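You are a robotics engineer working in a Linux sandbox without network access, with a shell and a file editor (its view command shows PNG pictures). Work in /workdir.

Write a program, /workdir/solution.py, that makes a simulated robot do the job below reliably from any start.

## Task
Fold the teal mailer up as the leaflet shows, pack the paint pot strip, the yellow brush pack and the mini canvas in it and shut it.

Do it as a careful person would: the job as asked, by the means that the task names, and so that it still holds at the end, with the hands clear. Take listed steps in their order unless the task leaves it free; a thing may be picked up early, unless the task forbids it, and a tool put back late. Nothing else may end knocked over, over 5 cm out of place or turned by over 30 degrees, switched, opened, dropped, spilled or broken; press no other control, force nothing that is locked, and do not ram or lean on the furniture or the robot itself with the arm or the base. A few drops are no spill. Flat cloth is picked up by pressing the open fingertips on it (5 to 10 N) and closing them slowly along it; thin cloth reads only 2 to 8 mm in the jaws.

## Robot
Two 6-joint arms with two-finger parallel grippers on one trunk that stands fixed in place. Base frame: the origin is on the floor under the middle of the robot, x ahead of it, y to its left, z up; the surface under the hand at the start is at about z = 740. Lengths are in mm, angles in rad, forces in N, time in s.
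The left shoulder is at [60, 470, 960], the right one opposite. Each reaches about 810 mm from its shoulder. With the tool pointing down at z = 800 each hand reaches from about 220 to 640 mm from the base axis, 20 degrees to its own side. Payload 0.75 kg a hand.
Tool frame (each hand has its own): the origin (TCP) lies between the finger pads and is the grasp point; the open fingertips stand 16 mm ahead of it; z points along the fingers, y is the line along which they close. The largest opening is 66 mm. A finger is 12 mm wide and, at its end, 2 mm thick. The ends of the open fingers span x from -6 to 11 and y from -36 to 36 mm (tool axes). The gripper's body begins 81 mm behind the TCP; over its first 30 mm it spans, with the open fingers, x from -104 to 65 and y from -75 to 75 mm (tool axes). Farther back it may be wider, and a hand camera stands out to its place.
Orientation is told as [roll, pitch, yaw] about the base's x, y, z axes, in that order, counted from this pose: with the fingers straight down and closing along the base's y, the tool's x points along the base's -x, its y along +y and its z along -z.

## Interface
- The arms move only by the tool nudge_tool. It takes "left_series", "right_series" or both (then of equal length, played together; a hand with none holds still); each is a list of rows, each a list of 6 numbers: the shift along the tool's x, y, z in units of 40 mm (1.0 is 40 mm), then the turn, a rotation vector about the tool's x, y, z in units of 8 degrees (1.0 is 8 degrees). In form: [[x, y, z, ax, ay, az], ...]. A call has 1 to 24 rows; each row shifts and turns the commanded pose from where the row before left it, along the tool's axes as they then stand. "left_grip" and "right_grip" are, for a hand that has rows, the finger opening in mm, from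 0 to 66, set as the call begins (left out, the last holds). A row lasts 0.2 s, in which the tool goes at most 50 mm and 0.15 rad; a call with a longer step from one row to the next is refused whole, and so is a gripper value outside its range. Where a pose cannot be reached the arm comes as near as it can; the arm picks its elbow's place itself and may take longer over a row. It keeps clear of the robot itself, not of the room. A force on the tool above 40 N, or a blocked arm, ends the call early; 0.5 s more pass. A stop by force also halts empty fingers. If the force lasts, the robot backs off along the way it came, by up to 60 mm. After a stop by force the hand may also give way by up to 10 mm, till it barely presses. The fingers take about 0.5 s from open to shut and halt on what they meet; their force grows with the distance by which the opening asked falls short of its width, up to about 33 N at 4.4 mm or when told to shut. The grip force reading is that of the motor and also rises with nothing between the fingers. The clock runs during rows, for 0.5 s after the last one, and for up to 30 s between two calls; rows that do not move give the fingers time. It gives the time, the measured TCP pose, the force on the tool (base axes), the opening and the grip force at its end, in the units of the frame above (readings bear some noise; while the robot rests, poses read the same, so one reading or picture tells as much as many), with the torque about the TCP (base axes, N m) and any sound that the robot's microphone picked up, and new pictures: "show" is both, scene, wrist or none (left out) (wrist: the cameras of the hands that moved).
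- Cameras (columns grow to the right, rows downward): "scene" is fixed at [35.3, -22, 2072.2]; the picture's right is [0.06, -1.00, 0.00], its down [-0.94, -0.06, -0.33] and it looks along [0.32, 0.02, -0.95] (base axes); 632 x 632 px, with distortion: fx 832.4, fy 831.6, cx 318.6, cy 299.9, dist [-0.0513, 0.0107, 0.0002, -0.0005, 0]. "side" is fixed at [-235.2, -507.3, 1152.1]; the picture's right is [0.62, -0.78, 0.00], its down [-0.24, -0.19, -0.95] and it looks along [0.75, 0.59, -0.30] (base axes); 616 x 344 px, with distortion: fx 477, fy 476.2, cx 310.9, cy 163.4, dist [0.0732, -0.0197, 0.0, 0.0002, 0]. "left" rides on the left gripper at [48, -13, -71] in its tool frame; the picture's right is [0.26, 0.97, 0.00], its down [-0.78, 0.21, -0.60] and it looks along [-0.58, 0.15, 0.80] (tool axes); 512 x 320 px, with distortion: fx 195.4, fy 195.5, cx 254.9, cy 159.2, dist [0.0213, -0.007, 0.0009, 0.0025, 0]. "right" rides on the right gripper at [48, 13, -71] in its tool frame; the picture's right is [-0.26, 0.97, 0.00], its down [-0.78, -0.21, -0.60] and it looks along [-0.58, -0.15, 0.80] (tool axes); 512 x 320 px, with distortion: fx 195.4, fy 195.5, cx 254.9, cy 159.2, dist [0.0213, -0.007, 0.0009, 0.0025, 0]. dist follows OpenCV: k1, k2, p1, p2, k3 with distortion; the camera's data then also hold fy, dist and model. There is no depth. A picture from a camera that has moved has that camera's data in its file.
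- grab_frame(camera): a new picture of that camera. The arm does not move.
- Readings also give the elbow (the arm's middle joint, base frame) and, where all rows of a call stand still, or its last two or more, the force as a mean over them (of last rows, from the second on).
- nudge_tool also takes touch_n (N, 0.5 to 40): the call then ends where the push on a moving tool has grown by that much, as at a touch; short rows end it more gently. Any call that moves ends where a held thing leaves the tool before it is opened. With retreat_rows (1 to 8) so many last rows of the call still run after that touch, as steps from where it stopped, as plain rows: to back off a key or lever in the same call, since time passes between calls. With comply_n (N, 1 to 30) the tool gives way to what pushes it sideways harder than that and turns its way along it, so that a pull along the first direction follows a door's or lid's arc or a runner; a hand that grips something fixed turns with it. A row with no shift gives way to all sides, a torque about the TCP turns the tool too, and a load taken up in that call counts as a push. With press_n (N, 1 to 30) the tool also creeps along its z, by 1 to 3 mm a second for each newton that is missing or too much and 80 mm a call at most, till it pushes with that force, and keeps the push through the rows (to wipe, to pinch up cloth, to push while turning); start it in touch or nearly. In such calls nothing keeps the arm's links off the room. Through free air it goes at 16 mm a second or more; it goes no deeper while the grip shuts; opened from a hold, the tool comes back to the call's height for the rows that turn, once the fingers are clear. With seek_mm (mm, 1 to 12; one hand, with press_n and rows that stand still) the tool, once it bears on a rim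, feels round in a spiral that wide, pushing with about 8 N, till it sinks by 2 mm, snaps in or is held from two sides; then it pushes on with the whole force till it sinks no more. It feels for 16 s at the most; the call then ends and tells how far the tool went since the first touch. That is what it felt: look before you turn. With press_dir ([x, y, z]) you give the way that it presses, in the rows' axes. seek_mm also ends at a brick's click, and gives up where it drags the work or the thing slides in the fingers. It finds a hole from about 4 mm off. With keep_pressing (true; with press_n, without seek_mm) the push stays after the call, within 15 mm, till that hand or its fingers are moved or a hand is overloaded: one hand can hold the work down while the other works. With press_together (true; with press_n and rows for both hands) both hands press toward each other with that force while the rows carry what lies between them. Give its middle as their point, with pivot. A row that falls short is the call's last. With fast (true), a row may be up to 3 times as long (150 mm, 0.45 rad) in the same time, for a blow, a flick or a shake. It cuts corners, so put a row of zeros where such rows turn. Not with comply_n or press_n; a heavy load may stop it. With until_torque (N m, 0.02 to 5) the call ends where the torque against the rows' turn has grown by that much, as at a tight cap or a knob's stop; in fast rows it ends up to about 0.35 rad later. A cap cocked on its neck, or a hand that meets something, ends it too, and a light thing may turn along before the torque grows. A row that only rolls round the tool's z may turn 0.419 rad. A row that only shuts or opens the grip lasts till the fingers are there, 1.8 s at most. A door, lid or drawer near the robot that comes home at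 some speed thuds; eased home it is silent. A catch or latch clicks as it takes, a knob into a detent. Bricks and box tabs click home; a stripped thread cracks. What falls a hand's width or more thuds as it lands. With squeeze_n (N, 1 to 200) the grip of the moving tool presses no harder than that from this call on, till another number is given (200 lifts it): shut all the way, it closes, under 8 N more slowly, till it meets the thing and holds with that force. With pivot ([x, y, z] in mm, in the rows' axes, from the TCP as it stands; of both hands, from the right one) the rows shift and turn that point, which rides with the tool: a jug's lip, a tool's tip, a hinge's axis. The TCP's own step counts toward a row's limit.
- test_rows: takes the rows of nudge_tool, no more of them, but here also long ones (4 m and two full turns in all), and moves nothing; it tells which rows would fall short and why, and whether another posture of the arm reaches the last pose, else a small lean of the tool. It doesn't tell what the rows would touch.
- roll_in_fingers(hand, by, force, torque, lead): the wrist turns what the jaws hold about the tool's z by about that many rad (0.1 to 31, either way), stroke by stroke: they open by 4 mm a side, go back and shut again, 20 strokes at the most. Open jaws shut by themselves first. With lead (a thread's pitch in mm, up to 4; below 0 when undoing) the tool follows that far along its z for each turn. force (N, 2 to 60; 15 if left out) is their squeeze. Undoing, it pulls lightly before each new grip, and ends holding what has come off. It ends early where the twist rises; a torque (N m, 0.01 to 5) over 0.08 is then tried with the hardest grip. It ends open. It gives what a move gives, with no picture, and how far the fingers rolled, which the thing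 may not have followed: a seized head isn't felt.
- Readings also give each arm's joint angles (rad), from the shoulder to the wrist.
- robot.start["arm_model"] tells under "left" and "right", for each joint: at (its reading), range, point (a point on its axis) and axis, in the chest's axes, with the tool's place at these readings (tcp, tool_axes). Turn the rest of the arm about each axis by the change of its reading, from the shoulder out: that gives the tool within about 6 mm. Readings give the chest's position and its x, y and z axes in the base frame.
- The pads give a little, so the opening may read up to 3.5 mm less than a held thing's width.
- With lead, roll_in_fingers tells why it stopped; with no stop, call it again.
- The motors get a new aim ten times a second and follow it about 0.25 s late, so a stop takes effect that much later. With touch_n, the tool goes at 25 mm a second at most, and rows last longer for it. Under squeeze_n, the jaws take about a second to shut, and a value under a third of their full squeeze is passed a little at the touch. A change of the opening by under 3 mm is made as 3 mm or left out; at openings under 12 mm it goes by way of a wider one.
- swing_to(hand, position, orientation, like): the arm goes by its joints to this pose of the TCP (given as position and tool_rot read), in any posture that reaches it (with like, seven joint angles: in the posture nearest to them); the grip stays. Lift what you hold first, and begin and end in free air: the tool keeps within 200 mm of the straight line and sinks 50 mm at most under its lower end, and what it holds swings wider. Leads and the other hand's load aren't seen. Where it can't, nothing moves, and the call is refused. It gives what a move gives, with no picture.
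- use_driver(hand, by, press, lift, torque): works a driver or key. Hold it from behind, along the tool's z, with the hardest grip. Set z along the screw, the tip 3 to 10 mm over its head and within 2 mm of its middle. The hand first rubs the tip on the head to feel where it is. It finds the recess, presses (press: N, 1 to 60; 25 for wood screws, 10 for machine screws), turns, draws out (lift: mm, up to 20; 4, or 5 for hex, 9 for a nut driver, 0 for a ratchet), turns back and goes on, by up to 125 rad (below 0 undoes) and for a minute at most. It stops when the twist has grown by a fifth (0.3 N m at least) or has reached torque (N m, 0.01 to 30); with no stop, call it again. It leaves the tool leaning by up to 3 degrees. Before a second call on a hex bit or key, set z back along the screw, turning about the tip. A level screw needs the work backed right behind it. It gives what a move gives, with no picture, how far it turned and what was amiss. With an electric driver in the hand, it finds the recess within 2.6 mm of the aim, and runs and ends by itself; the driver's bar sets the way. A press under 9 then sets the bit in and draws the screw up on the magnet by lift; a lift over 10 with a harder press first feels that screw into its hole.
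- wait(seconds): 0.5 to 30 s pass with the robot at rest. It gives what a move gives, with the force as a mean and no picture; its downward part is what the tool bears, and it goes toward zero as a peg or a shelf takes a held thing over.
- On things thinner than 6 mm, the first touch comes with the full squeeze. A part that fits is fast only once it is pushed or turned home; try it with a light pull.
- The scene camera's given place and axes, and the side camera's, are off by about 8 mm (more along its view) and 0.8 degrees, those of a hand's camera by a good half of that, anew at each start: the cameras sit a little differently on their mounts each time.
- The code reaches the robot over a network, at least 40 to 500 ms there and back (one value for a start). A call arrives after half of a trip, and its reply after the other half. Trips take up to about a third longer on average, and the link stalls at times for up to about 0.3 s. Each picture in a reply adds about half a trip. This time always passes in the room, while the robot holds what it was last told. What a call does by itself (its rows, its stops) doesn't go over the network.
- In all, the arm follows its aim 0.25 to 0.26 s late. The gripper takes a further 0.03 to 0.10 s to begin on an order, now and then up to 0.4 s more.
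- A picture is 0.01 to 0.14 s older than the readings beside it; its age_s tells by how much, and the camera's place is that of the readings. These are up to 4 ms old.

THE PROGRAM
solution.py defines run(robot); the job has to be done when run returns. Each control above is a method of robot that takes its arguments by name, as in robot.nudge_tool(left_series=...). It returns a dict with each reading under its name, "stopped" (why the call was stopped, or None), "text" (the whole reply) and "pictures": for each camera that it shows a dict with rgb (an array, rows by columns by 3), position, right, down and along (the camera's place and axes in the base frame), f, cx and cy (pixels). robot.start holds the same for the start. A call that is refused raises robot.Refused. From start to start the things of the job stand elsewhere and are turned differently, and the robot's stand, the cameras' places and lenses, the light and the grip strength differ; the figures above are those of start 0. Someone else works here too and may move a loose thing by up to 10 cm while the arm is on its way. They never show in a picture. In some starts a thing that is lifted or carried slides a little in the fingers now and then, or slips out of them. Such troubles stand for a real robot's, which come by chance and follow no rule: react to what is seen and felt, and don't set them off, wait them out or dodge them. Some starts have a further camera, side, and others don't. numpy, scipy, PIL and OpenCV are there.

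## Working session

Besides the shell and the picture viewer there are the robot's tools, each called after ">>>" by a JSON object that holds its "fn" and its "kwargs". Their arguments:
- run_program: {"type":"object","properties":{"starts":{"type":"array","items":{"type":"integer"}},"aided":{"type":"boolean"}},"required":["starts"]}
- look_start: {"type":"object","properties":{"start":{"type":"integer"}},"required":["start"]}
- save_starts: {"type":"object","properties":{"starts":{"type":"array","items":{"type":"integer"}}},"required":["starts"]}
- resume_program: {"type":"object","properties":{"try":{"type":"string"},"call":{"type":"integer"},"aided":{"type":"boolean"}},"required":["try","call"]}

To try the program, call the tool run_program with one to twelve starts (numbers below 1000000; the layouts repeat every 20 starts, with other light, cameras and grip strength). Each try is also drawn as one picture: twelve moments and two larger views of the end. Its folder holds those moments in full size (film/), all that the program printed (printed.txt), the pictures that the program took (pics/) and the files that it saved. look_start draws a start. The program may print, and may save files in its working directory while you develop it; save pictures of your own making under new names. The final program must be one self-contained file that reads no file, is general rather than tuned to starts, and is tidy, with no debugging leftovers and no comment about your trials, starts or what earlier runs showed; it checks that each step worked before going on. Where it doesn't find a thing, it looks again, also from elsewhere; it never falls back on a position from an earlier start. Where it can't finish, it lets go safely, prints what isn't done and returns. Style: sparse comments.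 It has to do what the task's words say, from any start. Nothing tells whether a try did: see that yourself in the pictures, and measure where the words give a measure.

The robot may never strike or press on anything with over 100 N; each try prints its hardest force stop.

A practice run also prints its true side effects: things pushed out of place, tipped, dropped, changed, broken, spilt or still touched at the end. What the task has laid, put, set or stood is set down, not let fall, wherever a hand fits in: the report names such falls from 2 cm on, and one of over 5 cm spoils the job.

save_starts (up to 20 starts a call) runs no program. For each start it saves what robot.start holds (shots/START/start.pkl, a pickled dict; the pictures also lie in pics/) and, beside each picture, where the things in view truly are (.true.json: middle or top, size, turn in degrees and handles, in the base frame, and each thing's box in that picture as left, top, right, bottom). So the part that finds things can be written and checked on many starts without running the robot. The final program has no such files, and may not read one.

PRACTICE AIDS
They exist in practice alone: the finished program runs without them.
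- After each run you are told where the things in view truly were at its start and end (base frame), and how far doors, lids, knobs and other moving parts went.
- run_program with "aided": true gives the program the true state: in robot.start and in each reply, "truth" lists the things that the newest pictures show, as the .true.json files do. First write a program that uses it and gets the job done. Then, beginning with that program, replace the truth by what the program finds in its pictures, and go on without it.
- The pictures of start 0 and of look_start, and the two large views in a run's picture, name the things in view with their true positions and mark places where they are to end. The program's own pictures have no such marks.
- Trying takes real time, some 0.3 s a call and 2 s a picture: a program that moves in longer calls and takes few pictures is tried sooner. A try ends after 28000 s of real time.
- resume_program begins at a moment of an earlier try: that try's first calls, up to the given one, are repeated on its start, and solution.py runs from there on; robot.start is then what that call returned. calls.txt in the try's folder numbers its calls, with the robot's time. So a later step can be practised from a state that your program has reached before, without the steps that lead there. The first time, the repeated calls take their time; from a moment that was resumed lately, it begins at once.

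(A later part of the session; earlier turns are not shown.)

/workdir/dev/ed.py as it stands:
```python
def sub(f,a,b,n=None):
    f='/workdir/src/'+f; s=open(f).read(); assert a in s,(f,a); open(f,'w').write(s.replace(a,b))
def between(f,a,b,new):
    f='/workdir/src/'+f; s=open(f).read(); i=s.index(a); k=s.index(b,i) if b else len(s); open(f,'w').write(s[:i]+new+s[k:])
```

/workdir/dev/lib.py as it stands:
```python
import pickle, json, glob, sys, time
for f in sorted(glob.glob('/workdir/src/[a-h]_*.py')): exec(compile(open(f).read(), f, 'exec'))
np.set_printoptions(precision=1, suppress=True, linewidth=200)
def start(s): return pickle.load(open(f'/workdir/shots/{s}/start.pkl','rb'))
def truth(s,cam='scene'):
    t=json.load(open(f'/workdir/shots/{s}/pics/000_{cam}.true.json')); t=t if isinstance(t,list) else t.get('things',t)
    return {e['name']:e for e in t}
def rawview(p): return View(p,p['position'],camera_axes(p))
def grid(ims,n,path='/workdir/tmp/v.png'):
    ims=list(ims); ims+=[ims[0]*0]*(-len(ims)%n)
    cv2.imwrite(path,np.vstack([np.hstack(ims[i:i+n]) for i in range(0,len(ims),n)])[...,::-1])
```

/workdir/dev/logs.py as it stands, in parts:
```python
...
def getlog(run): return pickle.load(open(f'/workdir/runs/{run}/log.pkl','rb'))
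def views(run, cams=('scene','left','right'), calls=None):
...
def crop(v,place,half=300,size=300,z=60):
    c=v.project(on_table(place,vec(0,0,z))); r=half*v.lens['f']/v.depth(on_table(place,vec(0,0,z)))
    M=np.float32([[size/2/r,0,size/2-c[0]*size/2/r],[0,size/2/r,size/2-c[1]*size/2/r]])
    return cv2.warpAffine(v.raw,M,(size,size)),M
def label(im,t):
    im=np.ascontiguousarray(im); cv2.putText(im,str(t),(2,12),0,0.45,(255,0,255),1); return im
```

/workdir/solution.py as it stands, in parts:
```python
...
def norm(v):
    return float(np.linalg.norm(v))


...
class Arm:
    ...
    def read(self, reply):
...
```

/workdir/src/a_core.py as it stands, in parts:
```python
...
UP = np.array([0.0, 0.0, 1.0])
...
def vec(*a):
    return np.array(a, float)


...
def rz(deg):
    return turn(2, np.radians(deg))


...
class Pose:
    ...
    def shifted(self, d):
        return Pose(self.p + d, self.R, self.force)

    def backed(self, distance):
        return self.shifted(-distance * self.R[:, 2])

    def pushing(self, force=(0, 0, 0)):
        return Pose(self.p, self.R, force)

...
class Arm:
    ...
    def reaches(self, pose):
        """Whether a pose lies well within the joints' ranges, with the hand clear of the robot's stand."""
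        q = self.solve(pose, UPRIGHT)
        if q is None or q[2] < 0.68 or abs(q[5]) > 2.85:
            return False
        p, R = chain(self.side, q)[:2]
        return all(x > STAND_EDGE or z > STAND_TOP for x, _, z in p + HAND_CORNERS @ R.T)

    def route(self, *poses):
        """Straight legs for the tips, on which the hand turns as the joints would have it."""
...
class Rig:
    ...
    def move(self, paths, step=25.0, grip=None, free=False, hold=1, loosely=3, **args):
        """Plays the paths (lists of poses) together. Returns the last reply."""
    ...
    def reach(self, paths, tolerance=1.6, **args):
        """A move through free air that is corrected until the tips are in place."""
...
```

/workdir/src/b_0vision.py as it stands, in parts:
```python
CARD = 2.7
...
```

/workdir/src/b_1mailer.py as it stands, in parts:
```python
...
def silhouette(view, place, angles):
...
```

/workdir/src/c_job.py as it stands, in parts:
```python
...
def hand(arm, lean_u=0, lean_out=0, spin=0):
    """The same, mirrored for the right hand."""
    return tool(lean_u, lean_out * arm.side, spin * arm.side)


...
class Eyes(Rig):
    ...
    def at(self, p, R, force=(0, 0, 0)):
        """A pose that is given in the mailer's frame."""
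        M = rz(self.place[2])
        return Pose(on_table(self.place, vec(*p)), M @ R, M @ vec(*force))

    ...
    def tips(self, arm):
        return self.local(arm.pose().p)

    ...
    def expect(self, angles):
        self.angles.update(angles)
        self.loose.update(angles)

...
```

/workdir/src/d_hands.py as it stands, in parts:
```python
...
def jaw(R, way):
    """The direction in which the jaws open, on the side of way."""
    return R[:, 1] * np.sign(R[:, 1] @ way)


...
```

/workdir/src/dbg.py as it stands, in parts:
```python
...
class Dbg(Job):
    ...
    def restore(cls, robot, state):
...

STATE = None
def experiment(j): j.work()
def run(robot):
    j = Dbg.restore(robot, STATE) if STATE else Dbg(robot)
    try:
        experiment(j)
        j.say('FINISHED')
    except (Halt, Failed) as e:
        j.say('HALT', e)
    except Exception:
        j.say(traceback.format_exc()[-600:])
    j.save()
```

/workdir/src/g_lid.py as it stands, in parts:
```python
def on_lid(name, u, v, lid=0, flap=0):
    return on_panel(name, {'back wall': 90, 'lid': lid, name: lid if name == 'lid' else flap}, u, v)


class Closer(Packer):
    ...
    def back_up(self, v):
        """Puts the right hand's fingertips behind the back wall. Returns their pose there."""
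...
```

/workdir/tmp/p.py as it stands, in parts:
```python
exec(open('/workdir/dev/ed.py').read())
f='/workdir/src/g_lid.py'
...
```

```bash
cd /workdir; cat > dev/mk <<'EOF'
#!/bin/bash
# dev/mk [experiment.py|-] [run:call,run:call|-] ['extra code']
cd /workdir; cat src/[a-h]_*.py src/dbg.py > solution.py
[ -n "$1" ] && [ "$1" != - ] && cat dev/$1.py >> solution.py
if [ -n "$2" ] && [ "$2" != - ]; then for s in ${2//,/ }; do cat runs/${s%:*}/state_${s#*:}.txt >> solution.py; echo "STATES.append(STATE)" >> solution.py; done; fi
[ -n "$3" ] && echo "$3" >> solution.py
python3 -c "import ast;ast.parse(open('/workdir/solution.py').read())"
EOF
python3 - <<'EOF'
exec(open('/workdir/dev/ed.py').read())
sub('dbg.py',"STATE = None\n","STATES = []\n")
sub('dbg.py',"    j = Dbg.restore(robot, STATE) if STATE else Dbg(robot)\n","""    j = min((Dbg.restore(robot, s) for s in STATES), key=lambda j: sum(norm(a.joints - robot.start[a.name + '_joint angles']) for a in j.arms)) if STATES else Dbg(robot)
""")
EOF
dev/mk - 062_start5:619,062_start2:570,062_start19:652 "MAX_TRIES=1"; python3 dev/dry.py "range(2)" | tail -5; grep -n "lowering" runs/062_start{5,19}/lines.txt
```

```text
done 0 386 [] {'pps': array([455., 450.,   0.]), 'ybp': array([ 500., -450.,    0.]), 'mc': array([ 320., -450.,    0.])}
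done 1 386 [] {'pps': array([455., 450.,   0.]), 'ybp': array([ 500., -450.,    0.]), 'mc': array([ 320., -450.,    0.])}
runs/062_start5/lines.txt:534:  599 > lowering the lid
runs/062_start5/lines.txt:551:619 lowering lid [427  11   3] err[1 0 0] lid=50/51
runs/062_start19/lines.txt:560:  628 > lowering the lid
runs/062_start19/lines.txt:581:652 lowering lid [426  10  -5] err[2 1 0] lid=51/52
```

>>> {"fn": "resume_program", "kwargs": {"try": "062_start5", "call": 619, "aided": true}}

```text
start 5: the program ran to its end; ended at 1293 s after 26 calls; force stops 0; side effects: none; picture: runs/063_start5/film.png
truly, at the start (base frame, mm): teal mailer middle [328.0, 46.0, 741.0], turned -78.0 degrees; paint pot strip middle [654.0, 282.0, 749.0], turned -146.0 degrees; teal mailer inside top [332.0, 47.0, 743.0], turned -78.0 degrees; yellow brush pack middle [612.0, -151.0, 748.0], turned -59.0 degrees; mini canvas middle [430.0, -272.0, 748.0], turned -96.0 degrees; teal mailer left back ear middle [389.0, 190.0, 741.0], turned to 0.0 degrees (shut 90.0, open 0.0); teal mailer left outer wall middle [300.0, 176.0, 741.0], turned to 0.0 degrees (shut 90.0, open 0.0); teal mailer left wall top middle [293.0, 208.0, 741.0], turned to 0.0 degrees (shut 90.0, open 0.0); teal mailer left lid wing middle [481.0, 197.0, 741.0], turned to 0.0 degrees (shut 90.0, open 0.0); teal mailer back wall middle [417.0, 66.0, 741.0], turned to -0.0 degrees (shut 90.0, open 0.0); teal mailer left inner wall middle [286.0, 240.0, 741.0], turned to 0.0 degrees (shut 90.0, open 0.0); teal mailer lid middle [505.0, 85.0, 741.0], turned to -0.0 degrees (shut 90.0, open 0.0); teal mailer left front ear middle [213.0, 151.0, 741.0], turned to -0.0 degrees (shut 90.0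, open 0.0); teal mailer front wall middle [240.0, 27.0, 741.0], turned to 0.0 degrees (shut 90.0, open 0.0); teal mailer tuck flap middle [588.0, 104.0, 741.0], turned to -0.0 degrees (shut 90.0, open 0.0); teal mailer right back ear middle [443.0, -59.0, 741.0], turned to 0.0 degrees (shut 90.0, open 0.0)
truly, at the end (base frame, mm): teal mailer middle [414.0, 12.0, 741.0], turned -90.0 degrees; paint pot strip middle [442.0, 11.0, 752.0], turned -90.0 degrees; teal mailer inside top [418.0, 13.0, 743.0], turned -90.0 degrees; yellow brush pack middle [402.0, 8.0, 751.0], turned -90.0 degrees; mini canvas middle [416.0, 7.0, 769.0], turned -89.0 degrees; teal mailer left wall top middle [414.0, 113.0, 801.0], turned to 81.4 degrees (shut 90.0, open 0.0); teal mailer right wall top middle [415.0, -88.0, 801.0], turned to 82.6 degrees (shut 90.0, open 0.0); teal mailer left front ear middle [379.0, 112.0, 770.0], turned to 89.5 degrees (shut 90.0, open 0.0); teal mailer left outer wall middle [413.0, 116.0, 771.0], turned to 89.6 degrees (shut 90.0, open 0.0); teal mailer left lid wing middle [411.0, 104.0, 782.0], turned to 91.3 degrees (shut 90.0, open 0.0); teal mailer left inner wall middle [414.0, 109.0, 772.0], turned to 97.8 degrees (shut 90.0, open 0.0); teal mailer right front ear middle [381.0, -88.0, 770.0], turned to 89.5 degrees (shut 90.0, open 0.0); teal mailer right outer wall middle [415.0, -91.0, 771.0], turned to 89.6 degrees (shut 90.0, open 0.0); teal mailer right lid wing middle [413.0, -80.0, 782.0], turned to 88.8 degrees (shut 90.0, open 0.0); teal mailer left back ear middle [447.0, 113.0, 769.0], turned to 89.6 degrees (shut 90.0, open 0.0); teal mailer right inner wall middle [415.0, -84.0, 772.0], turned to 96.6 degrees (shut 90.0, open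 0.0)
truly, parts that move: teal mailer left back ear turns from 90 (shut) to 0 (open) degrees: 0 at the start, -75.2 to 134.1 on the way, 89.6 at the end; teal mailer left outer wall turns from 90 (shut) to 0 (open) degrees: 0 at the start, 0 to 90.4 on the way, 89.6 at the end; teal mailer left wall top turns from 90 (shut) to 0 (open) degrees: 0 at the start, -0.2 to 99 on the way, 81.4 at the end; teal mailer left lid wing turns from 90 (shut) to 0 (open) degrees: 0 at the start, -27.5 to 158.1 on the way, 91.3 at the end; teal mailer back wall turns from 90 (shut) to 0 (open) degrees: -0 at the start, -0.1 to 161.6 on the way, 91.2 at the end; teal mailer left inner wall turns from 90 (shut) to 0 (open) degrees: 0 at the start, 0 to 110.7 on the way, 97.8 at the end; teal mailer lid turns from 90 (shut) to 0 (open) degrees: -0 at the start, -5 to 85.3 on the way, 85.3 at the end; teal mailer left front ear turns from 90 (shut) to 0 (open) degrees: -0 at the start, -67.7 to 140.5 on the way, 89.5 at the end
645 shutting lid [410  13   0] err[1 0 0] lid=85/88 tf=94/88
645 FINISHED
```

>>> {"fn": "resume_program", "kwargs": {"try": "062_start19", "call": 652, "aided": true}}

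```text
start 19: the program ran to its end; ended at 1263 s after 26 calls; force stops 0; side effects: none; picture: runs/064_start19/film.png
truly, at the start (base frame, mm): teal mailer middle [342.0, -56.0, 741.0], turned -74.0 degrees; paint pot strip middle [468.0, 399.0, 749.0], turned -19.0 degrees; teal mailer inside top [346.0, -55.0, 743.0], turned -74.0 degrees; yellow brush pack middle [644.0, -223.0, 748.0], turned 118.0 degrees; mini canvas middle [286.0, -345.0, 748.0], turned 155.0 degrees; teal mailer left outer wall middle [305.0, 72.0, 741.0], turned to 0.0 degrees (shut 90.0, open 0.0); teal mailer left back ear middle [392.0, 92.0, 741.0], turned to 0.0 degrees (shut 90.0, open 0.0); teal mailer left wall top middle [296.0, 103.0, 741.0], turned to 0.0 degrees (shut 90.0, open 0.0); teal mailer left inner wall middle [286.0, 134.0, 741.0], turned to 0.0 degrees (shut 90.0, open 0.0); teal mailer back wall middle [430.0, -30.0, 741.0], turned to -0.0 degrees (shut 90.0, open 0.0); teal mailer left front ear middle [220.0, 41.0, 741.0], turned to -0.0 degrees (shut 90.0, open 0.0); teal mailer left lid wing middle [485.0, 105.0, 741.0], turned to 0.0 degrees (shut 90.0, open 0.0); teal mailer front wall middle [255.0, -81.0, 741.0], turned to 0.0 degrees (shut 90.0, open 0.0); teal mailer lid middle [515.0, -5.0, 741.0], turned to -0.0 degrees (shut 90.0, open 0.0); teal mailer right back ear middle [464.0, -153.0, 741.0], turned to 0.0 degrees (shut 90.0, open 0.0); teal mailer right outer wall middle [380.0, -183.0, 741.0], turned to 0.0 degrees (shut 90.0, open 0.0)
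truly, at the end (base frame, mm): teal mailer middle [407.0, 3.0, 741.0], turned -98.0 degrees; paint pot strip middle [437.0, 0.0, 752.0], turned -97.0 degrees; teal mailer inside top [411.0, 3.0, 743.0], turned -98.0 degrees; yellow brush pack middle [395.0, 0.0, 751.0], turned 82.0 degrees; mini canvas middle [408.0, 0.0, 769.0], turned 82.0 degrees; teal mailer right wall top middle [394.0, -96.0, 801.0], turned to 81.3 degrees (shut 90.0, open 0.0); teal mailer left wall top middle [420.0, 102.0, 801.0], turned to 81.1 degrees (shut 90.0, open 0.0); teal mailer right outer wall middle [393.0, -99.0, 771.0], turned to 89.6 degrees (shut 90.0, open 0.0); teal mailer right lid wing middle [391.0, -87.0, 788.0], turned to 91.6 degrees (shut 90.0, open 0.0); teal mailer left front ear middle [387.0, 107.0, 770.0], turned to 89.6 degrees (shut 90.0, open 0.0); teal mailer right front ear middle [360.0, -92.0, 770.0], turned to 89.6 degrees (shut 90.0, open 0.0); teal mailer right inner wall middle [394.0, -92.0, 773.0], turned to 97.9 degrees (shut 90.0, open 0.0); teal mailer right back ear middle [427.0, -101.0, 769.0], turned to 89.6 degrees (shut 90.0, open 0.0); teal mailer left lid wing middle [416.0, 95.0, 788.0], turned to 88.7 degrees (shut 90.0, open 0.0); teal mailer left outer wall middle [421.0, 106.0, 771.0], turned to 89.6 degrees (shut 90.0, open 0.0); teal mailer left inner wall middle [420.0, 99.0, 773.0], turned to 98.1 degrees (shut 90.0, open 0.0)
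truly, parts that move: teal mailer left outer wall turns from 90 (shut) to 0 (open) degrees: 0 at the start, 0 to 90.4 on the way, 89.6 at the end; teal mailer left back ear turns from 90 (shut) to 0 (open) degrees: 0 at the start, -75.6 to 136.8 on the way, 89.6 at the end; teal mailer left wall top turns from 90 (shut) to 0 (open) degrees: 0 at the start, -0.2 to 99.3 on the way, 81.1 at the end; teal mailer left inner wall turns from 90 (shut) to 0 (open) degrees: 0 at the start, 0 to 111 on the way, 98.1 at the end; teal mailer back wall turns from 90 (shut) to 0 (open) degrees: -0 at the start, -0.1 to 161.6 on the way, 91.1 at the end; teal mailer left front ear turns from 90 (shut) to 0 (open) degrees: -0 at the start, -68.4 to 139.9 on the way, 89.6 at the end; teal mailer left lid wing turns from 90 (shut) to 0 (open) degrees: 0 at the start, -26 to 151.5 on the way, 88.7 at the end; teal mailer front wall turns from 90 (shut) to 0 (open) degrees: 0 at the start, 0 to 160 on the way, 90.3 at the end
678 shutting lid [405   6  -7] err[0 1 0] lid=80/81 tf=98/90
678 HALT tries
```

```bash
cd /workdir; cut -c1-220 runs/063_start5/lines.txt; cut -c1-220 runs/064_start19/lines.txt
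```

```text
  619 > shutting the lid
  620 attempt/shut_lid L [-89 150 190] e[1 0 0] F[ 0 -1  2] w36.0 | box [1 0 0] t0 z0 llw=91 lid=50 rlw=88 tf=65
  621 shut_lid/back_up R [ 75 -23  48] e[-3  2  0] F[-8 -4  2] w0.0 | box [1 0 0] t0 z0 llw=91 lid=50 rlw=88
  622 shut_lid/back_up R [ 76 -24  48] e[-2  1  0] F[-10  -4   2] w0.0 | box [1 0 0] t0 z0 llw=91 lid=50 rlw=88
  623 shut_lid/back_up R [ 77 -25  47] e[-1  0 -1] F[-8 -5  1] w0.0 | box [1 0 0] t0 z0 llw=91 lid=50 rlw=88
  624 shut_lid/back_up R [ 67 -28  48] e[ 2 -3  0] F[10  4 -3] w0.0 | box [-2  0 -1] t0 z0 lid=50 rlw=88 tf=65
  625 shut_lid/back_up R [ 67 -26  49] e[ 2 -1  1] F[-6 -3  2] w0.0 | box [-3  0 -1] t0 z0 lid=50 rlw=88 tf=65
  626 shut_lid/back_up R [ 66 -27  46] e[ 1 -2 -2] F[ 1 -1  2] w0.0 | box [-4  1 -2] t0 z0 lid=50 rlw=88 tf=65
  627 shut_lid/back_up R [ 64 -25  46] e[-1  0 -2] F[-7 -5  1] w0.0 | box [-5  1 -2] t0 z0 llw=91 lid=49 rlw=88
  628 attempt/shut_lid L [-49 -21 149] e[-2  4 -4] F[-2  6  0] w36.0 | box [-5  1 -2] t0 z0 lid=49 rlw=88 tf=65
  629 attempt/shut_lid L [-50 -24 152] e[-2  1 -1] F[-2  6  0] w36.0 | box [-5  1 -2] t0 z0 lid=49 rlw=88 tf=65
  630 attempt/shut_lid L [-46 -25 114] e[-3  0  0] F[-2  1  3] w36.4 | R [ 64 -24  46] e[-1  1 -2] F[ 1 -1  3] w0.0 | box [-6  0 -2] t0 z0 llw=91 lid=57 rlw=88 tf=93
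  631 attempt/shut_lid L [-40 -28 103] e[-6 -3  1] F[-6  5  3] w35.0 | R [ 64 -24  46] e[-1  1 -2] F[8 3 2] w0.0 | box [-6  0 -2] t0 z0 llw=91 lid=56 rlw=88 tf=114
  632 attempt/shut_lid L [-20 -23  97] e[4 2 1] F[-6  7  1] w34.3 | R [ 62 -25  46] e[-3  0 -2] F[ 2 -1  3] w0.0 | box [-6  1 -4] t0 z0 llw=91 lid=51 rlw=88 tf=140
  633 attempt/shut_lid L [-20 -21  94] e[ 5  4 -1] F[ 0 -3  3] w35.0 | R [ 62 -25  47] e[-3  0 -1] F[ 3  2 -3] w0.0 | box [-5  3 -4] t0 z0 llw=91 lid=54 rlw=88 tf=140
  634 attempt/shut_lid L [-24 -22  81] e[ 4  3 -1] F[-1  0  4] w35.0 | R [ 66 -24  51] e[1 1 3] F[-1 -1 -2] w0.0 | box [-4  2 -4] t0 z0 llw=91 lid=64 rlw=88 tf=138
  635 attempt/shut_lid L [-29 -22  69] e[ 3  3 -2] F[ 0 -1  4] w35.4 | R [ 66 -24  54] e[1 1 6] F[-1 -1 -1] w0.0 | box [-4  2 -3] t0 z0 llw=91 lid=74 rlw=88 tf=136
  636 attempt/shut_lid L [-35 -23  84] e[6 2 4] F[-3  8  6] w40.8 | R [ 68 -23  58] e[1 1 5] F[ 1  1 -2] w0.0 | box [-5  1 -3] t0 z0 llw=91 lid=68 rlw=88 tf=126
  637 attempt/shut_lid L [-55 -21  75] e[ 4  4 -1] F[ 7 -9  0] w44.2 | box [-16   4  -3] t0 z0 llw=91 lid=76 rlw=89 tf=100
  638 attempt/shut_lid L [-56 -22  63] e[2 3 3] F[ 1  0 17] w43.9 | box [-16   4  -3] t0 z0 llw=91 lid=85 rlw=89 tf=94
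  639 attempt/shut_lid L [-56 -22  63] e[2 3 4] F[ 0  3 27] w43.9 | box [-16   4  -3] t0 z0 llw=91 lid=85 rlw=89 tf=94
  640 attempt/shut_lid L [-109   40  170] e[1 0 0] F[ 4 -7  1] w43.9 | R [  95 -109  137] e[-2  0  0] F[ 8  4 -1] w0.0 | box [-16   3  -3] t0 z0 lid=85 rlw=89 tf=94
  641 attempt/shut_lid L [-109   40  170] e[1 0 0] F[ 3 -6  0] w43.9 | R [  95 -109  137] e[-2  0  0] F[ 9  4 -1] w0.0 | box [-16   3  -3] t0 z0 lid=85 rlw=89 tf=94
  642 attempt/survey L [-52 302 169] e[ 3 -2 -1] F[ 4 -1 -1] w43.9 | R [ -85 -297  173] e[ 1 -1  3] F[ 4  1 -1] w0.0 | box [-16   3  -3] t0 z0 llw=91 rlw=89
645 shutting lid [410  13   0] err[1 0 0] lid=85/88 tf=94/88
645 FINISHED
  652 > shutting the lid
  653 attempt/shut_lid L [-89 150 188] e[ 1  0 -2] F[ 1 -1  3] w36.0 | box [2 1 0] t0 z0 llw=88 lid=51 rlw=92 tf=64
  654 shut_lid/back_up R [ 79 -27  44] e[ 1 -2 -4] F[-6 -6  0] w0.0 | box [2 1 0] t0 z0 llw=88 lid=51 rlw=92
  655 shut_lid/back_up R [ 81 -24  49] e[3 1 1] F[ 3  3 -3] w0.0 | box [2 1 0] t0 z0 llw=88 lid=51 rlw=92
  656 shut_lid/back_up R [ 76 -28  44] e[-2 -3 -4] F[ 4  4 -3] w0.0 | box [2 1 0] t0 z0 llw=88 lid=51 rlw=92
  657 shut_lid/back_up R [ 77 -28  44] e[-1 -3 -4] F[-5 -6  1] w0.0 | box [2 1 0] t0 z0 llw=88 lid=51 rlw=92
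  658 shut_lid/back_up R [ 66 -28  47] e[ 1 -3 -1] F[ 8  6 -2] w0.0 | box [-1  1 -1] t0 z0 lid=51 rlw=92 tf=64
  659 shut_lid/back_up R [ 66 -25  47] e[ 1  0 -1] F[-6 -5  2] w0.0 | box [-1  1 -1] t0 z0 lid=51 rlw=92 tf=64
  660 attempt/shut_lid L [-46 -23 151] e[ 2  2 -2] F[-3  4  0] w36.0 | box [-1  1 -1] t0 z0 lid=51 rlw=92 tf=64
  661 attempt/shut_lid L [-46 -22 152] e[ 2  3 -1] F[ 0  0 -2] w36.0 | box [-1  1 -1] t0 z0 lid=51 rlw=92 tf=64
  662 attempt/shut_lid L [-47 -24 152] e[ 1  1 -1] F[ 0  0 -1] w36.0 | box [-1  1 -1] t0 z0 lid=51 rlw=92 tf=64
  663 attempt/shut_lid L [-46 -24 113] e[-2  1 -2] F[-2  0  3] w36.4 | R [ 64 -26  45] e[-1 -1 -3] F[3 0 5] w0.0 | box [-2  1 -1] t0 z0 llw=88 lid=58 rlw=92 tf=89
  664 attempt/shut_lid L [-39 -31 106] e[-6 -6  3] F[-8  6  3] w36.4 | R [ 64 -27  44] e[-1 -2 -4] F[ 0 -4  3] w0.0 | box [-4  0 -1] t0 z0 llw=88 lid=58 rlw=92 tf=112
  665 attempt/shut_lid L [-30 -30  97] e[-6 -5  1] F[-9  6  3] w36.7 | R [ 64 -27  44] e[-1 -2 -4] F[ 2 -3  2] w0.0 | box [-3  0 -2] t0 z0 llw=88 lid=62 rlw=92 tf=133
  666 attempt/shut_lid L [-16 -15  92] e[ 8 10 -2] F[-4  2  2] w36.4 | R [ 62 -27  43] e[-3 -2 -5] F[6 1 5] w0.0 | box [ 0  6 -7] t0 z0 llw=88 lid=55 rlw=92 tf=140
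  667 attempt/shut_lid L [-18 -16  81] e[10  9  0] F[-1  1  3] w36.4 | R [ 63 -25  47] e[-2  0 -1] F[ 1  1 -3] w0.0 | box [ 2  5 -7] t0 z0 llw=88 lid=64 rlw=92 tf=140
  668 attempt/shut_lid L [-34 -23  70] e[ 1  2 -1] F[2 0 4] w36.7 | R [ 66 -25  50] e[1 0 2] F[-1  0 -2] w0.0 | box [-10  -4  -6] t0 z0 llw=88 lid=73 rlw=92 tf=137
  669 attempt/shut_lid L [-35 -28  92] e[ 6 -3 12] F[-4  7  9] w38.9 | R [ 67 -24  50] e[1 1 0] F[-7 -5  1] w0.0 | box [-12  -7  -5] t0 z0 llw=88 lid=61 rlw=92 tf=134
  670 attempt/shut_lid L [-52 -23  81] e[6 2 4] F[ 7 -6  3] w46.8 | box [-23  -2  -4] t0 z0 llw=88 lid=70 rlw=92 tf=119
  671 attempt/shut_lid L [-58 -22  65] e[0 3 5] F[-4  7 17] w50.4 | box [-23  -2  -4] t0 z0 llw=89 lid=84 rlw=92 tf=105
  672 attempt/shut_lid L [-58 -23  65] e[1 2 6] F[ 1  0 29] w50.0 | box [-23  -2  -4] t0 z0 llw=89 lid=84 rlw=92 tf=105
  673 attempt/shut_lid L [-110   39  170] e[ 0 -1  0] F[ 5 -5  0] w44.3 | R [ 99 -92 144] e[ 1  0 -3] F[ 7  5 -1] w0.0 | box [-21  -5  -3] t0 z0 llw=89 lid=80 rlw=92 tf=98
  674 attempt/shut_lid L [-111   39  169] e[-1 -1 -1] F[ 4 -6  0] w44.3 | R [ 98 -93 143] e[ 0 -1 -3] F[ 8  5 -1] w0.0 | box [-21  -5  -3] t0 z0 llw=89 lid=80 rlw=92 tf=98
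  675 attempt/survey L [-97 294 171] e[-3  1  1] F[ 4 -1  0] w44.3 | R [ -45 -308  169] e[ 1 -4 -1] F[3 2 0] w0.0 | box [-21  -5  -3] t0 z0 llw=89 rlw=92
678 shutting lid [405   6  -7] err[0 1 0] lid=80/81 tf=98/90
678 HALT tries
```

```bash
cd /workdir; cat > tmp/p.py <<'EOF'
exec(open('/workdir/dev/ed.py').read())
between('g_lid.py','    def back_up(self, v):',None,'''    def back_up(self, v):
        """Puts the right hand's fingertips behind the back wall. Returns their pose there."""
        arm = self.right
        for lean in (45, 55, 62):
            behind = self.at((68.5, v, 42), hand(arm, 10, lean, -90))
            clear = behind.shifted(rz(self.place[2])[:, 0] * 12)
            if arm.reaches(clear):
                break
        self.reach({arm: arm.route(clear.backed(140)) + [clear]}, grip={arm: 0}, tolerance=4)
        self.move({arm: behind}, step=4)
        return behind

    def shut_lid(self):
        """The open jaws take the lid's edge in their crook: one finger bends the tuck flap in, the other presses down."""
        (left, right), v = self.arms, -25
        R = hand(left, -38, 0, -90)
        half = 18 * jaw(R, UP)

        def crook(lid, inward):
            p, M = on_lid('lid', 240.2 - inward, v, lid)
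            return p - M[:, 2] * CARD / 2 - half + 2 * M[:, 0] * (half @ M[:, 0])

        def on_top(lid, lean, force):
            p, M = on_lid('lid', 216, v, lid)
            R = hand(left, lean, 0, -90)
            return self.at(p - M[:, 2] * CARD / 2 - 18 * jaw(R, vec(1, 0, 0)) + shift, R, -force * UP)

        self.move({left: left.route(self.at((-90, 150, 190), hand(left, -30, 5, -90)))}, grip={left: 36}, free=True)
        behind = self.back_up(v)
        p = crook(43, -24)
        self.reach({left: left.route(self.at(p + vec(-15, 0, 25), R)) + [self.at(p, R)]}, tolerance=3)
        extra, shift = np.zeros(3), np.zeros(3)
        for lid, inward, push, down in ((55, -3, 3, 1), (57, 10, 5.5, 1), (58, 18, 6, 1), (62, 18, 6, 2), (68, 17, 5, 3),
                                        (74, 12, 3, 4), (75, 1, 0, 3)):
            p, force = crook(lid, inward), vec(push, 0, -down) + extra * (push > 0)
            brace = rz(self.place[2]) @ vec(-0.45 * max(force[0], 0), 0, 0)
            self.move({left: self.at(p + shift, R, force), right: behind.pushing(brace)}, step=5)
            shift[0] = self.tips(right)[0] - 68.5
            extra = np.clip(extra + (p + shift - self.tips(left)) * (0.16, 0.1, 0.2), -4, 4)
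        self.expect({'lid': 90, 'tuck flap': 88})
        clear = behind.shifted(rz(self.place[2])[:, 0] * 12)
        self.move({right: [clear, clear.backed(140)]}, step=15)
        self.move({left: [on_top(75, -25, 3), on_top(77, -10, 3), on_top(80, 7, 3), on_top(90, 7, 6)]}, step=4, hold=2)
        self.move({left: on_top(90, 7, 16)}, hold=20)
        self.move({left: [on_top(88, 7, 0), on_top(90, 7, 0).shifted(50 * UP), self.at((-90, 60, 170), hand(left, 0, 0, -90))]},
                  step=8)
''')
EOF
python3 tmp/p.py; dev/mk - 062_start5:619,062_start2:570,062_start19:652 "MAX_TRIES=1"; python3 dev/dry.py "range(1)" | tail -5
```

```text
  385 attempt 32 shut_lid 1589   left J5min 76 jump 6 elbow 32 J46 35
done 0 387 [] {'pps': array([455., 450.,   0.]), 'ybp': array([ 500., -450.,    0.]), 'mc': array([ 320., -450.,    0.])}
```

>>> {"fn": "resume_program", "kwargs": {"try": "062_start5", "call": 619, "aided": true}}

```text
start 5: the program ran to its end; ended at 1287 s after 22 calls; force stops 0; side effects: none; picture: runs/065_start5/film.png
truly, at the start (base frame, mm): teal mailer middle [328.0, 46.0, 741.0], turned -78.0 degrees; paint pot strip middle [654.0, 282.0, 749.0], turned -146.0 degrees; teal mailer inside top [332.0, 47.0, 743.0], turned -78.0 degrees; yellow brush pack middle [612.0, -151.0, 748.0], turned -59.0 degrees; mini canvas middle [430.0, -272.0, 748.0], turned -96.0 degrees; teal mailer left back ear middle [389.0, 190.0, 741.0], turned to 0.0 degrees (shut 90.0, open 0.0); teal mailer left outer wall middle [300.0, 176.0, 741.0], turned to 0.0 degrees (shut 90.0, open 0.0); teal mailer left wall top middle [293.0, 208.0, 741.0], turned to 0.0 degrees (shut 90.0, open 0.0); teal mailer left lid wing middle [481.0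, 197.0, 741.0], turned to 0.0 degrees (shut 90.0, open 0.0); teal mailer back wall middle [417.0, 66.0, 741.0], turned to -0.0 degrees (shut 90.0, open 0.0); teal mailer left inner wall middle [286.0, 240.0, 741.0], turned to 0.0 degrees (shut 90.0, open 0.0); teal mailer lid middle [505.0, 85.0, 741.0], turned to -0.0 degrees (shut 90.0, open 0.0); teal mailer left front ear middle [213.0, 151.0, 741.0], turned to -0.0 degrees (shut 90.0, open 0.0); teal mailer front wall middle [240.0, 27.0, 741.0], turned to 0.0 degrees (shut 90.0, open 0.0); teal mailer tuck flap middle [588.0, 104.0, 741.0], turned to -0.0 degrees (shut 90.0, open 0.0); teal mailer right back ear middle [443.0, -59.0, 741.0], turned to 0.0 degrees (shut 90.0, open 0.0)
truly, at the end (base frame, mm): teal mailer middle [426.0, 13.0, 741.0], turned -88.0 degrees; yellow brush pack middle [412.0, 9.0, 751.0], turned -89.0 degrees; mini canvas middle [426.0, 8.0, 769.0], turned -88.0 degrees; teal mailer left wall top middle [422.0, 114.0, 801.0], turned to 81.4 degrees (shut 90.0, open 0.0); teal mailer left lid wing middle [418.0, 105.0, 803.0], turned to 91.4 degrees (shut 90.0, open 0.0); teal mailer right wall top middle [430.0, -87.0, 801.0], turned to 82.6 degrees (shut 90.0, open 0.0); teal mailer right lid wing middle [425.0, -79.0, 803.0], turned to 88.4 degrees (shut 90.0, open 0.0); teal mailer left outer wall middle [422.0, 117.0, 771.0], turned to 89.6 degrees (shut 90.0, open 0.0); teal mailer left inner wall middle [423.0, 110.0, 772.0], turned to 97.8 degrees (shut 90.0, open 0.0); teal mailer right outer wall middle [430.0, -90.0, 771.0], turned to 89.6 degrees (shut 90.0, open 0.0); teal mailer right inner wall middle [430.0, -83.0, 772.0], turned to 96.6 degrees (shut 90.0, open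 0.0); teal mailer tuck flap middle [371.0, 11.0, 818.0], turned to 102.9 degrees (shut 90.0, open 0.0); teal mailer lid middle [431.0, 14.0, 822.0], turned to 67.5 degrees (shut 90.0, open 0.0); teal mailer front wall middle [364.0, 11.0, 771.0], turned to 89.7 degrees (shut 90.0, open 0.0); teal mailer back wall middle [487.0, 16.0, 771.0], turned to 91.1 degrees (shut 90.0, open 0.0)
truly, parts that move: teal mailer left back ear turns from 90 (shut) to 0 (open) degrees: 0 at the start, 0 to 0 on the way, 0 at the end; teal mailer left outer wall turns from 90 (shut) to 0 (open) degrees: 0 at the start, 0 to 89.6 on the way, 89.6 at the end; teal mailer left wall top turns from 90 (shut) to 0 (open) degrees: 0 at the start, 0 to 81.4 on the way, 81.4 at the end; teal mailer left lid wing turns from 90 (shut) to 0 (open) degrees: 0 at the start, 0 to 91.4 on the way, 91.4 at the end; teal mailer back wall turns from 90 (shut) to 0 (open) degrees: -0 at the start, -0 to 91.3 on the way, 91.1 at the end; teal mailer left inner wall turns from 90 (shut) to 0 (open) degrees: 0 at the start, 0 to 97.9 on the way, 97.8 at the end; teal mailer lid turns from 90 (shut) to 0 (open) degrees: -0 at the start, -0 to 72.9 on the way, 67.5 at the end; teal mailer left front ear turns from 90 (shut) to 0 (open) degrees: -0 at the start, -0 to -0 on the way, -0 at the end
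Trouble with shutting the lid: a pose is out of the left arm's reach
641 shutting lid [423  14   2] err[1 0 0] lid=68/98 tf=103/78 llw=91/77
641 FINISHED
```

>>> {"fn": "resume_program", "kwargs": {"try": "062_start19", "call": 652, "aided": true}}

```text
start 19: the program ran to its end; ended at 1262 s after 22 calls; force stops 0; side effects: none; picture: runs/066_start19/film.png
truly, at the start (base frame, mm): teal mailer middle [342.0, -56.0, 741.0], turned -74.0 degrees; paint pot strip middle [468.0, 399.0, 749.0], turned -19.0 degrees; teal mailer inside top [346.0, -55.0, 743.0], turned -74.0 degrees; yellow brush pack middle [644.0, -223.0, 748.0], turned 118.0 degrees; mini canvas middle [286.0, -345.0, 748.0], turned 155.0 degrees; teal mailer left outer wall middle [305.0, 72.0, 741.0], turned to 0.0 degrees (shut 90.0, open 0.0); teal mailer left back ear middle [392.0, 92.0, 741.0], turned to 0.0 degrees (shut 90.0, open 0.0); teal mailer left wall top middle [296.0, 103.0, 741.0], turned to 0.0 degrees (shut 90.0, open 0.0); teal mailer left inner wall middle [286.0, 134.0, 741.0], turned to 0.0 degrees (shut 90.0, open 0.0); teal mailer back wall middle [430.0, -30.0, 741.0], turned to -0.0 degrees (shut 90.0, open 0.0); teal mailer left front ear middle [220.0, 41.0, 741.0], turned to -0.0 degrees (shut 90.0, open 0.0); teal mailer left lid wing middle [485.0, 105.0, 741.0], turned to 0.0 degrees (shut 90.0, open 0.0); teal mailer front wall middle [255.0, -81.0, 741.0], turned to 0.0 degrees (shut 90.0, open 0.0); teal mailer lid middle [515.0, -5.0, 741.0], turned to -0.0 degrees (shut 90.0, open 0.0); teal mailer right back ear middle [464.0, -153.0, 741.0], turned to 0.0 degrees (shut 90.0, open 0.0); teal mailer right outer wall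 middle [380.0, -183.0, 741.0], turned to 0.0 degrees (shut 90.0, open 0.0)
truly, at the end (base frame, mm): teal mailer middle [420.0, 10.0, 741.0], turned -98.0 degrees; yellow brush pack middle [407.0, 8.0, 751.0], turned 81.0 degrees; mini canvas middle [420.0, 8.0, 769.0], turned 81.0 degrees; teal mailer right wall top middle [406.0, -89.0, 801.0], turned to 81.3 degrees (shut 90.0, open 0.0); teal mailer left wall top middle [435.0, 109.0, 801.0], turned to 81.1 degrees (shut 90.0, open 0.0); teal mailer right outer wall middle [406.0, -93.0, 771.0], turned to 89.6 degrees (shut 90.0, open 0.0); teal mailer left outer wall middle [435.0, 112.0, 771.0], turned to 89.6 degrees (shut 90.0, open 0.0); teal mailer right inner wall middle [407.0, -86.0, 773.0], turned to 98.0 degrees (shut 90.0, open 0.0); teal mailer left inner wall middle [434.0, 105.0, 773.0], turned to 98.1 degrees (shut 90.0, open 0.0); teal mailer right lid wing middle [407.0, -81.0, 776.0], turned to 91.6 degrees (shut 90.0, open 0.0); teal mailer front wall middle [359.0, 19.0, 771.0], turned to 89.2 degrees (shut 90.0, open 0.0); teal mailer tuck flap middle [362.0, 18.0, 770.0], turned to 88.6 degrees (shut 90.0, open 0.0); teal mailer lid middle [421.0, 10.0, 798.0], turned to 91.0 degrees (shut 90.0, open 0.0); teal mailer back wall middle [481.0, 1.0, 771.0], turned to 91.2 degrees (shut 90.0, open 0.0)
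truly, parts that move: teal mailer left outer wall turns from 90 (shut) to 0 (open) degrees: 0 at the start, 0 to 89.6 on the way, 89.6 at the end; teal mailer left back ear turns from 90 (shut) to 0 (open) degrees: 0 at the start, 0 to 0 on the way, 0 at the end; teal mailer left wall top turns from 90 (shut) to 0 (open) degrees: 0 at the start, 0 to 81.1 on the way, 81.1 at the end; teal mailer left inner wall turns from 90 (shut) to 0 (open) degrees: 0 at the start, 0 to 98.1 on the way, 98.1 at the end; teal mailer back wall turns from 90 (shut) to 0 (open) degrees: -0 at the start, -0 to 91.2 on the way, 91.2 at the end; teal mailer left front ear turns from 90 (shut) to 0 (open) degrees: -0 at the start, -0 to -0 on the way, -0 at the end; teal mailer left lid wing turns from 90 (shut) to 0 (open) degrees: 0 at the start, 0 to 0 on the way, 0 at the end; teal mailer front wall turns from 90 (shut) to 0 (open) degrees: 0 at the start, 0 to 89.8 on the way, 89.2 at the end
674 shutting lid [418  13  -8] err[0 2 0] lid=91/86 tf=89/88
674 FINISHED
```

```bash
cd /workdir; for r in $(ls runs | tail -2); do cut -c1-220 runs/$r/lines.txt | sed 's/attempt.shut_lid//; s/llw=[0-9]* //; s/rlw=[0-9]* //'; done
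```

```text
  619 > shutting the lid
  620  L [-90 149 191] e[ 0 -1  1] F[1 0 2] w36.0 | box [1 0 0] t0 z0 lid=50 tf=65
  621 shut_lid/back_up R [ 79 -24  41] e[-2  1 -1] F[-8 -4  2] w0.0 | box [1 0 0] t0 z0 lid=50 tf=65
  622 shut_lid/back_up R [ 71 -27  42] e[ 2 -2  0] F[10  4 -2] w0.0 | box [-2  0 -1] t0 z0 lid=50 tf=65
  623  L [-47 -22 154] e[0 3 1] F[-1  2  0] w36.0 | box [-2  0 -1] t0 z0 lid=50 tf=65
  624  L [-44 -24 114] e[0 1 0] F[-3  2  3] w36.4 | R [ 70 -27  42] e[ 1 -2  0] F[ 1 -2  4] w0.0 | box [-2  0 -1] t0 z0 lid=57 tf=90
  625  L [-34 -27 105] e[-1 -2  1] F[-5  4  2] w34.7 | R [ 71 -26  41] e[ 2 -1 -1] F[9 3 4] w0.0 | box [-2  0 -1] t0 z0 lid=54 tf=116
  626  L [-29 -27  98] e[-3 -2  0] F[-7  6  2] w34.3 | R [ 70 -27  41] e[ 1 -2 -1] F[ 1 -1  4] w0.0 | box [-2  0 -2] t0 z0 lid=58 tf=129
  627  L [-27 -26  91] e[ 1 -1  0] F[-4 -2  3] w34.3 | R [ 70 -27  41] e[ 1 -2 -1] F[ 1 -1  4] w0.0 | box [-2  0 -2] t0 z0 lid=59 tf=132
  628  L [-28 -25  83] e[2 0 1] F[-2 -2  5] w35.4 | R [ 69 -27  42] e[ 1 -2  0] F[0 0 3] w0.0 | box [-2  1 -2] t0 z0 lid=65 tf=132
  629  L [-30 -22  72] e[ 4  3 -2] F[ 1 -3  4] w35.4 | R [ 70 -26  44] e[ 1 -1  2] F[ 3  2 -3] w0.0 | box [-1  3 -3] t0 z0 lid=73 tf=130
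  630  L [-41 -22  73] e[ 4  3 -2] F[ 2 -7 -2] w35.4 | R [ 73 -26  47] e[ 5 -1  5] F[ 8  5 -3] w0.0 | box [-9  4 -2] t0 z0 lid=72 tf=126
  631  R [ 101 -124  138] e[-1  0 -1] F[ 8  3 -1] w0.0 | box [-9  4 -2] t0 z0 lid=72 tf=126
  631 TROUBLE a pose is out of the left arm's reach [('shut_lid', 1587)]
  632 attempt/let_go L [-43 -23  75] e[-1 -1  1] F[ 1 -6 -1] w49.0 | box [-4  3 -1] t0 z0 lid=69 tf=106
  633 attempt/let_go R [ 100 -124  137] e[-1  0 -1] F[ 9  3 -1] w0.0 | box [-4  3 -1] t0 z0 lid=69 tf=106
  634 attempt/let_go L [-62 -23  98] e[-1  0 -1] F[ 2 -7 -2] w49.0 | box [-4  3 -1] t0 z0 lid=68 tf=103
  635 attempt/let_go R [ 102 -145  156] e[-3  0 -2] F[ 5  2 -1] w0.0 | box [-4  3 -1] t0 z0 lid=68 tf=103
  636 attempt/let_go L [-105  -20  153] e[1 2 0] F[ 1 -6 -2] w49.0 | box [-4  3 -1] t0 z0 lid=68 tf=103
  637 attempt/let_go R [ 113 -194  205] e[0 0 0] F[ 0  0 -2] w0.0 | box [-4  3 -1] t0 z0 lid=68 tf=103
  638 attempt/survey L [-54 302 169] e[ 0 -1 -1] F[ 4 -1 -1] w49.0 | R [ -85 -295  172] e[1 1 2] F[ 3  1 -1] w0.0 | box [-4  3 -1] t0 z0 lid=68 tf=103
641 shutting lid [423  14   2] err[1 0 0] lid=68/98 tf=103/78 llw=91/77
641 FINISHED
  652 > shutting the lid
  653  L [-89 150 188] e[ 1  0 -2] F[0 0 2] w36.0 | box [2 1 0] t0 z0 lid=51 tf=64
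  654 shut_lid/back_up R [ 81 -27  38] e[ 0 -2 -4] F[-6 -5  2] w0.0 | box [2 1 0] t0 z0 lid=51 tf=64
  655 shut_lid/back_up R [ 83 -24  42] e[3 1 0] F[ 0 -1 -2] w0.0 | box [2 1 0] t0 z0 lid=51 tf=64
  656 shut_lid/back_up R [ 71 -28  41] e[ 2 -3 -1] F[ 7  4 -2] w0.0 | box [-1  2 -1] t0 z0 lid=51 tf=64
  657  L [-47 -25 153] e[1 0 0] F[-2  6  0] w36.0 | box [-2  2 -1] t0 z0 lid=51 tf=64
  658  L [-45 -24 111] e[-2  1 -3] F[-4  2  3] w36.4 | R [ 68 -27  41] e[ 0 -2 -1] F[ 3 -1  4] w0.0 | box [-2  2 -2] t0 z0 lid=60 tf=91
  659  L [-39 -29 104] e[-4 -4  0] F[-8  7  4] w36.7 | R [ 69 -27  41] e[ 0 -2 -1] F[ 2 -1  4] w0.0 | box [-2  2 -2] t0 z1 lid=62 tf=112
  660  L [-33 -29  99] e[-6 -4  1] F[-10   7   3] w36.7 | R [ 69 -27  41] e[ 0 -2 -1] F[ 2 -2  6] w0.0 | box [-2  2 -2] t0 z1 lid=65 tf=128
  661  L [-30 -24  89] e[-1  1 -2] F[-4 -1  3] w36.7 | R [ 70 -28  41] e[ 1 -3 -1] F[6 0 5] w0.0 | box [ 2  4 -5] t0 z0 lid=67 tf=128
  662  L [-29 -23  80] e[ 0  2 -2] F[-3 -2  4] w34.2 | R [ 70 -28  39] e[ 1 -3 -3] F[ 0 -2  5] w0.0 | box [ 3  4 -5] t0 z0 lid=68 tf=130
  663  L [-30 -21  72] e[ 4  4 -2] F[ 0 -1  3] w34.6 | R [ 71 -26  40] e[ 2 -1 -2] F[ 1  0 -3] w0.0 | box [ 4  5 -5] t0 z0 lid=74 tf=127
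  664  L [-40 -21  71] e[ 4  4 -4] F[ 4 -6 -1] w34.6 | R [ 71 -23  44] e[2 2 2] F[-1  0 -2] w0.0 | box [-6  7 -5] t0 z0 lid=75 tf=126
  665  R [ 102 -125  134] e[ 0 -2 -5] F[ 4  1 -3] w0.0 | box [-6  7 -5] t0 z0 lid=75 tf=126
  666  L [-52 -23  62] e[-3  2 -2] F[ 3 -3 13] w34.9 | box [-8  3 -3] t0 z0 lid=91 tf=89
  667  L [-52 -23  62] e[-3  2 -2] F[ 3 -4 12] w34.9 | box [-8  3 -3] t0 z0 lid=91 tf=89
  668  L [-52 -23  62] e[-2  2 -2] F[-5  5 19] w34.9 | box [-8  3 -3] t0 z0 lid=91 tf=89
  669  L [-91  59 168] e[-1 -1 -2] F[ 5 -6  0] w35.6 | box [-8  3 -3] t0 z0 lid=91 tf=89
  670  L [-90  60 167] e[ 0  0 -3] F[ 4 -5  0] w35.6 | box [-8  3 -3] t0 z0 lid=91 tf=89
  671 attempt/survey L [-94 296 170] e[0 2 0] F[ 5 -1  0] w35.6 | R [ -43 -307  170] e[ 2 -2  0] F[3 1 0] w0.0 | box [-8  3 -3] t0 z0 lid=91 tf=89
674 shutting lid [418  13  -8] err[0 2 0] lid=91/86 tf=89/88
674 FINISHED
```

```bash
cd /workdir; cat > tmp/t9.py <<'EOF'
exec(open('/workdir/dev/logs.py').read())
ims=[]
for run,calls in (('065_start5',(639,640,641)),('066_start19',(672,673,674))):
    for v in views(run,calls=calls):
        e=getlog(run)[-1]
        im=v.raw.copy()
        sil=silhouette(v,e['place'],e['angles'])
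        if v.cam=='scene':
            im,M=crop(v,e['place'],200,320); card=cv2.warpAffine(v.card,M,(320,320))
            im=np.hstack([im,np.zeros((320,192,3),np.uint8)])
        ims.append(label(im,v.cam))
grid(ims,3)
EOF
python3 tmp/t9.py
```

```text
(no output)
```

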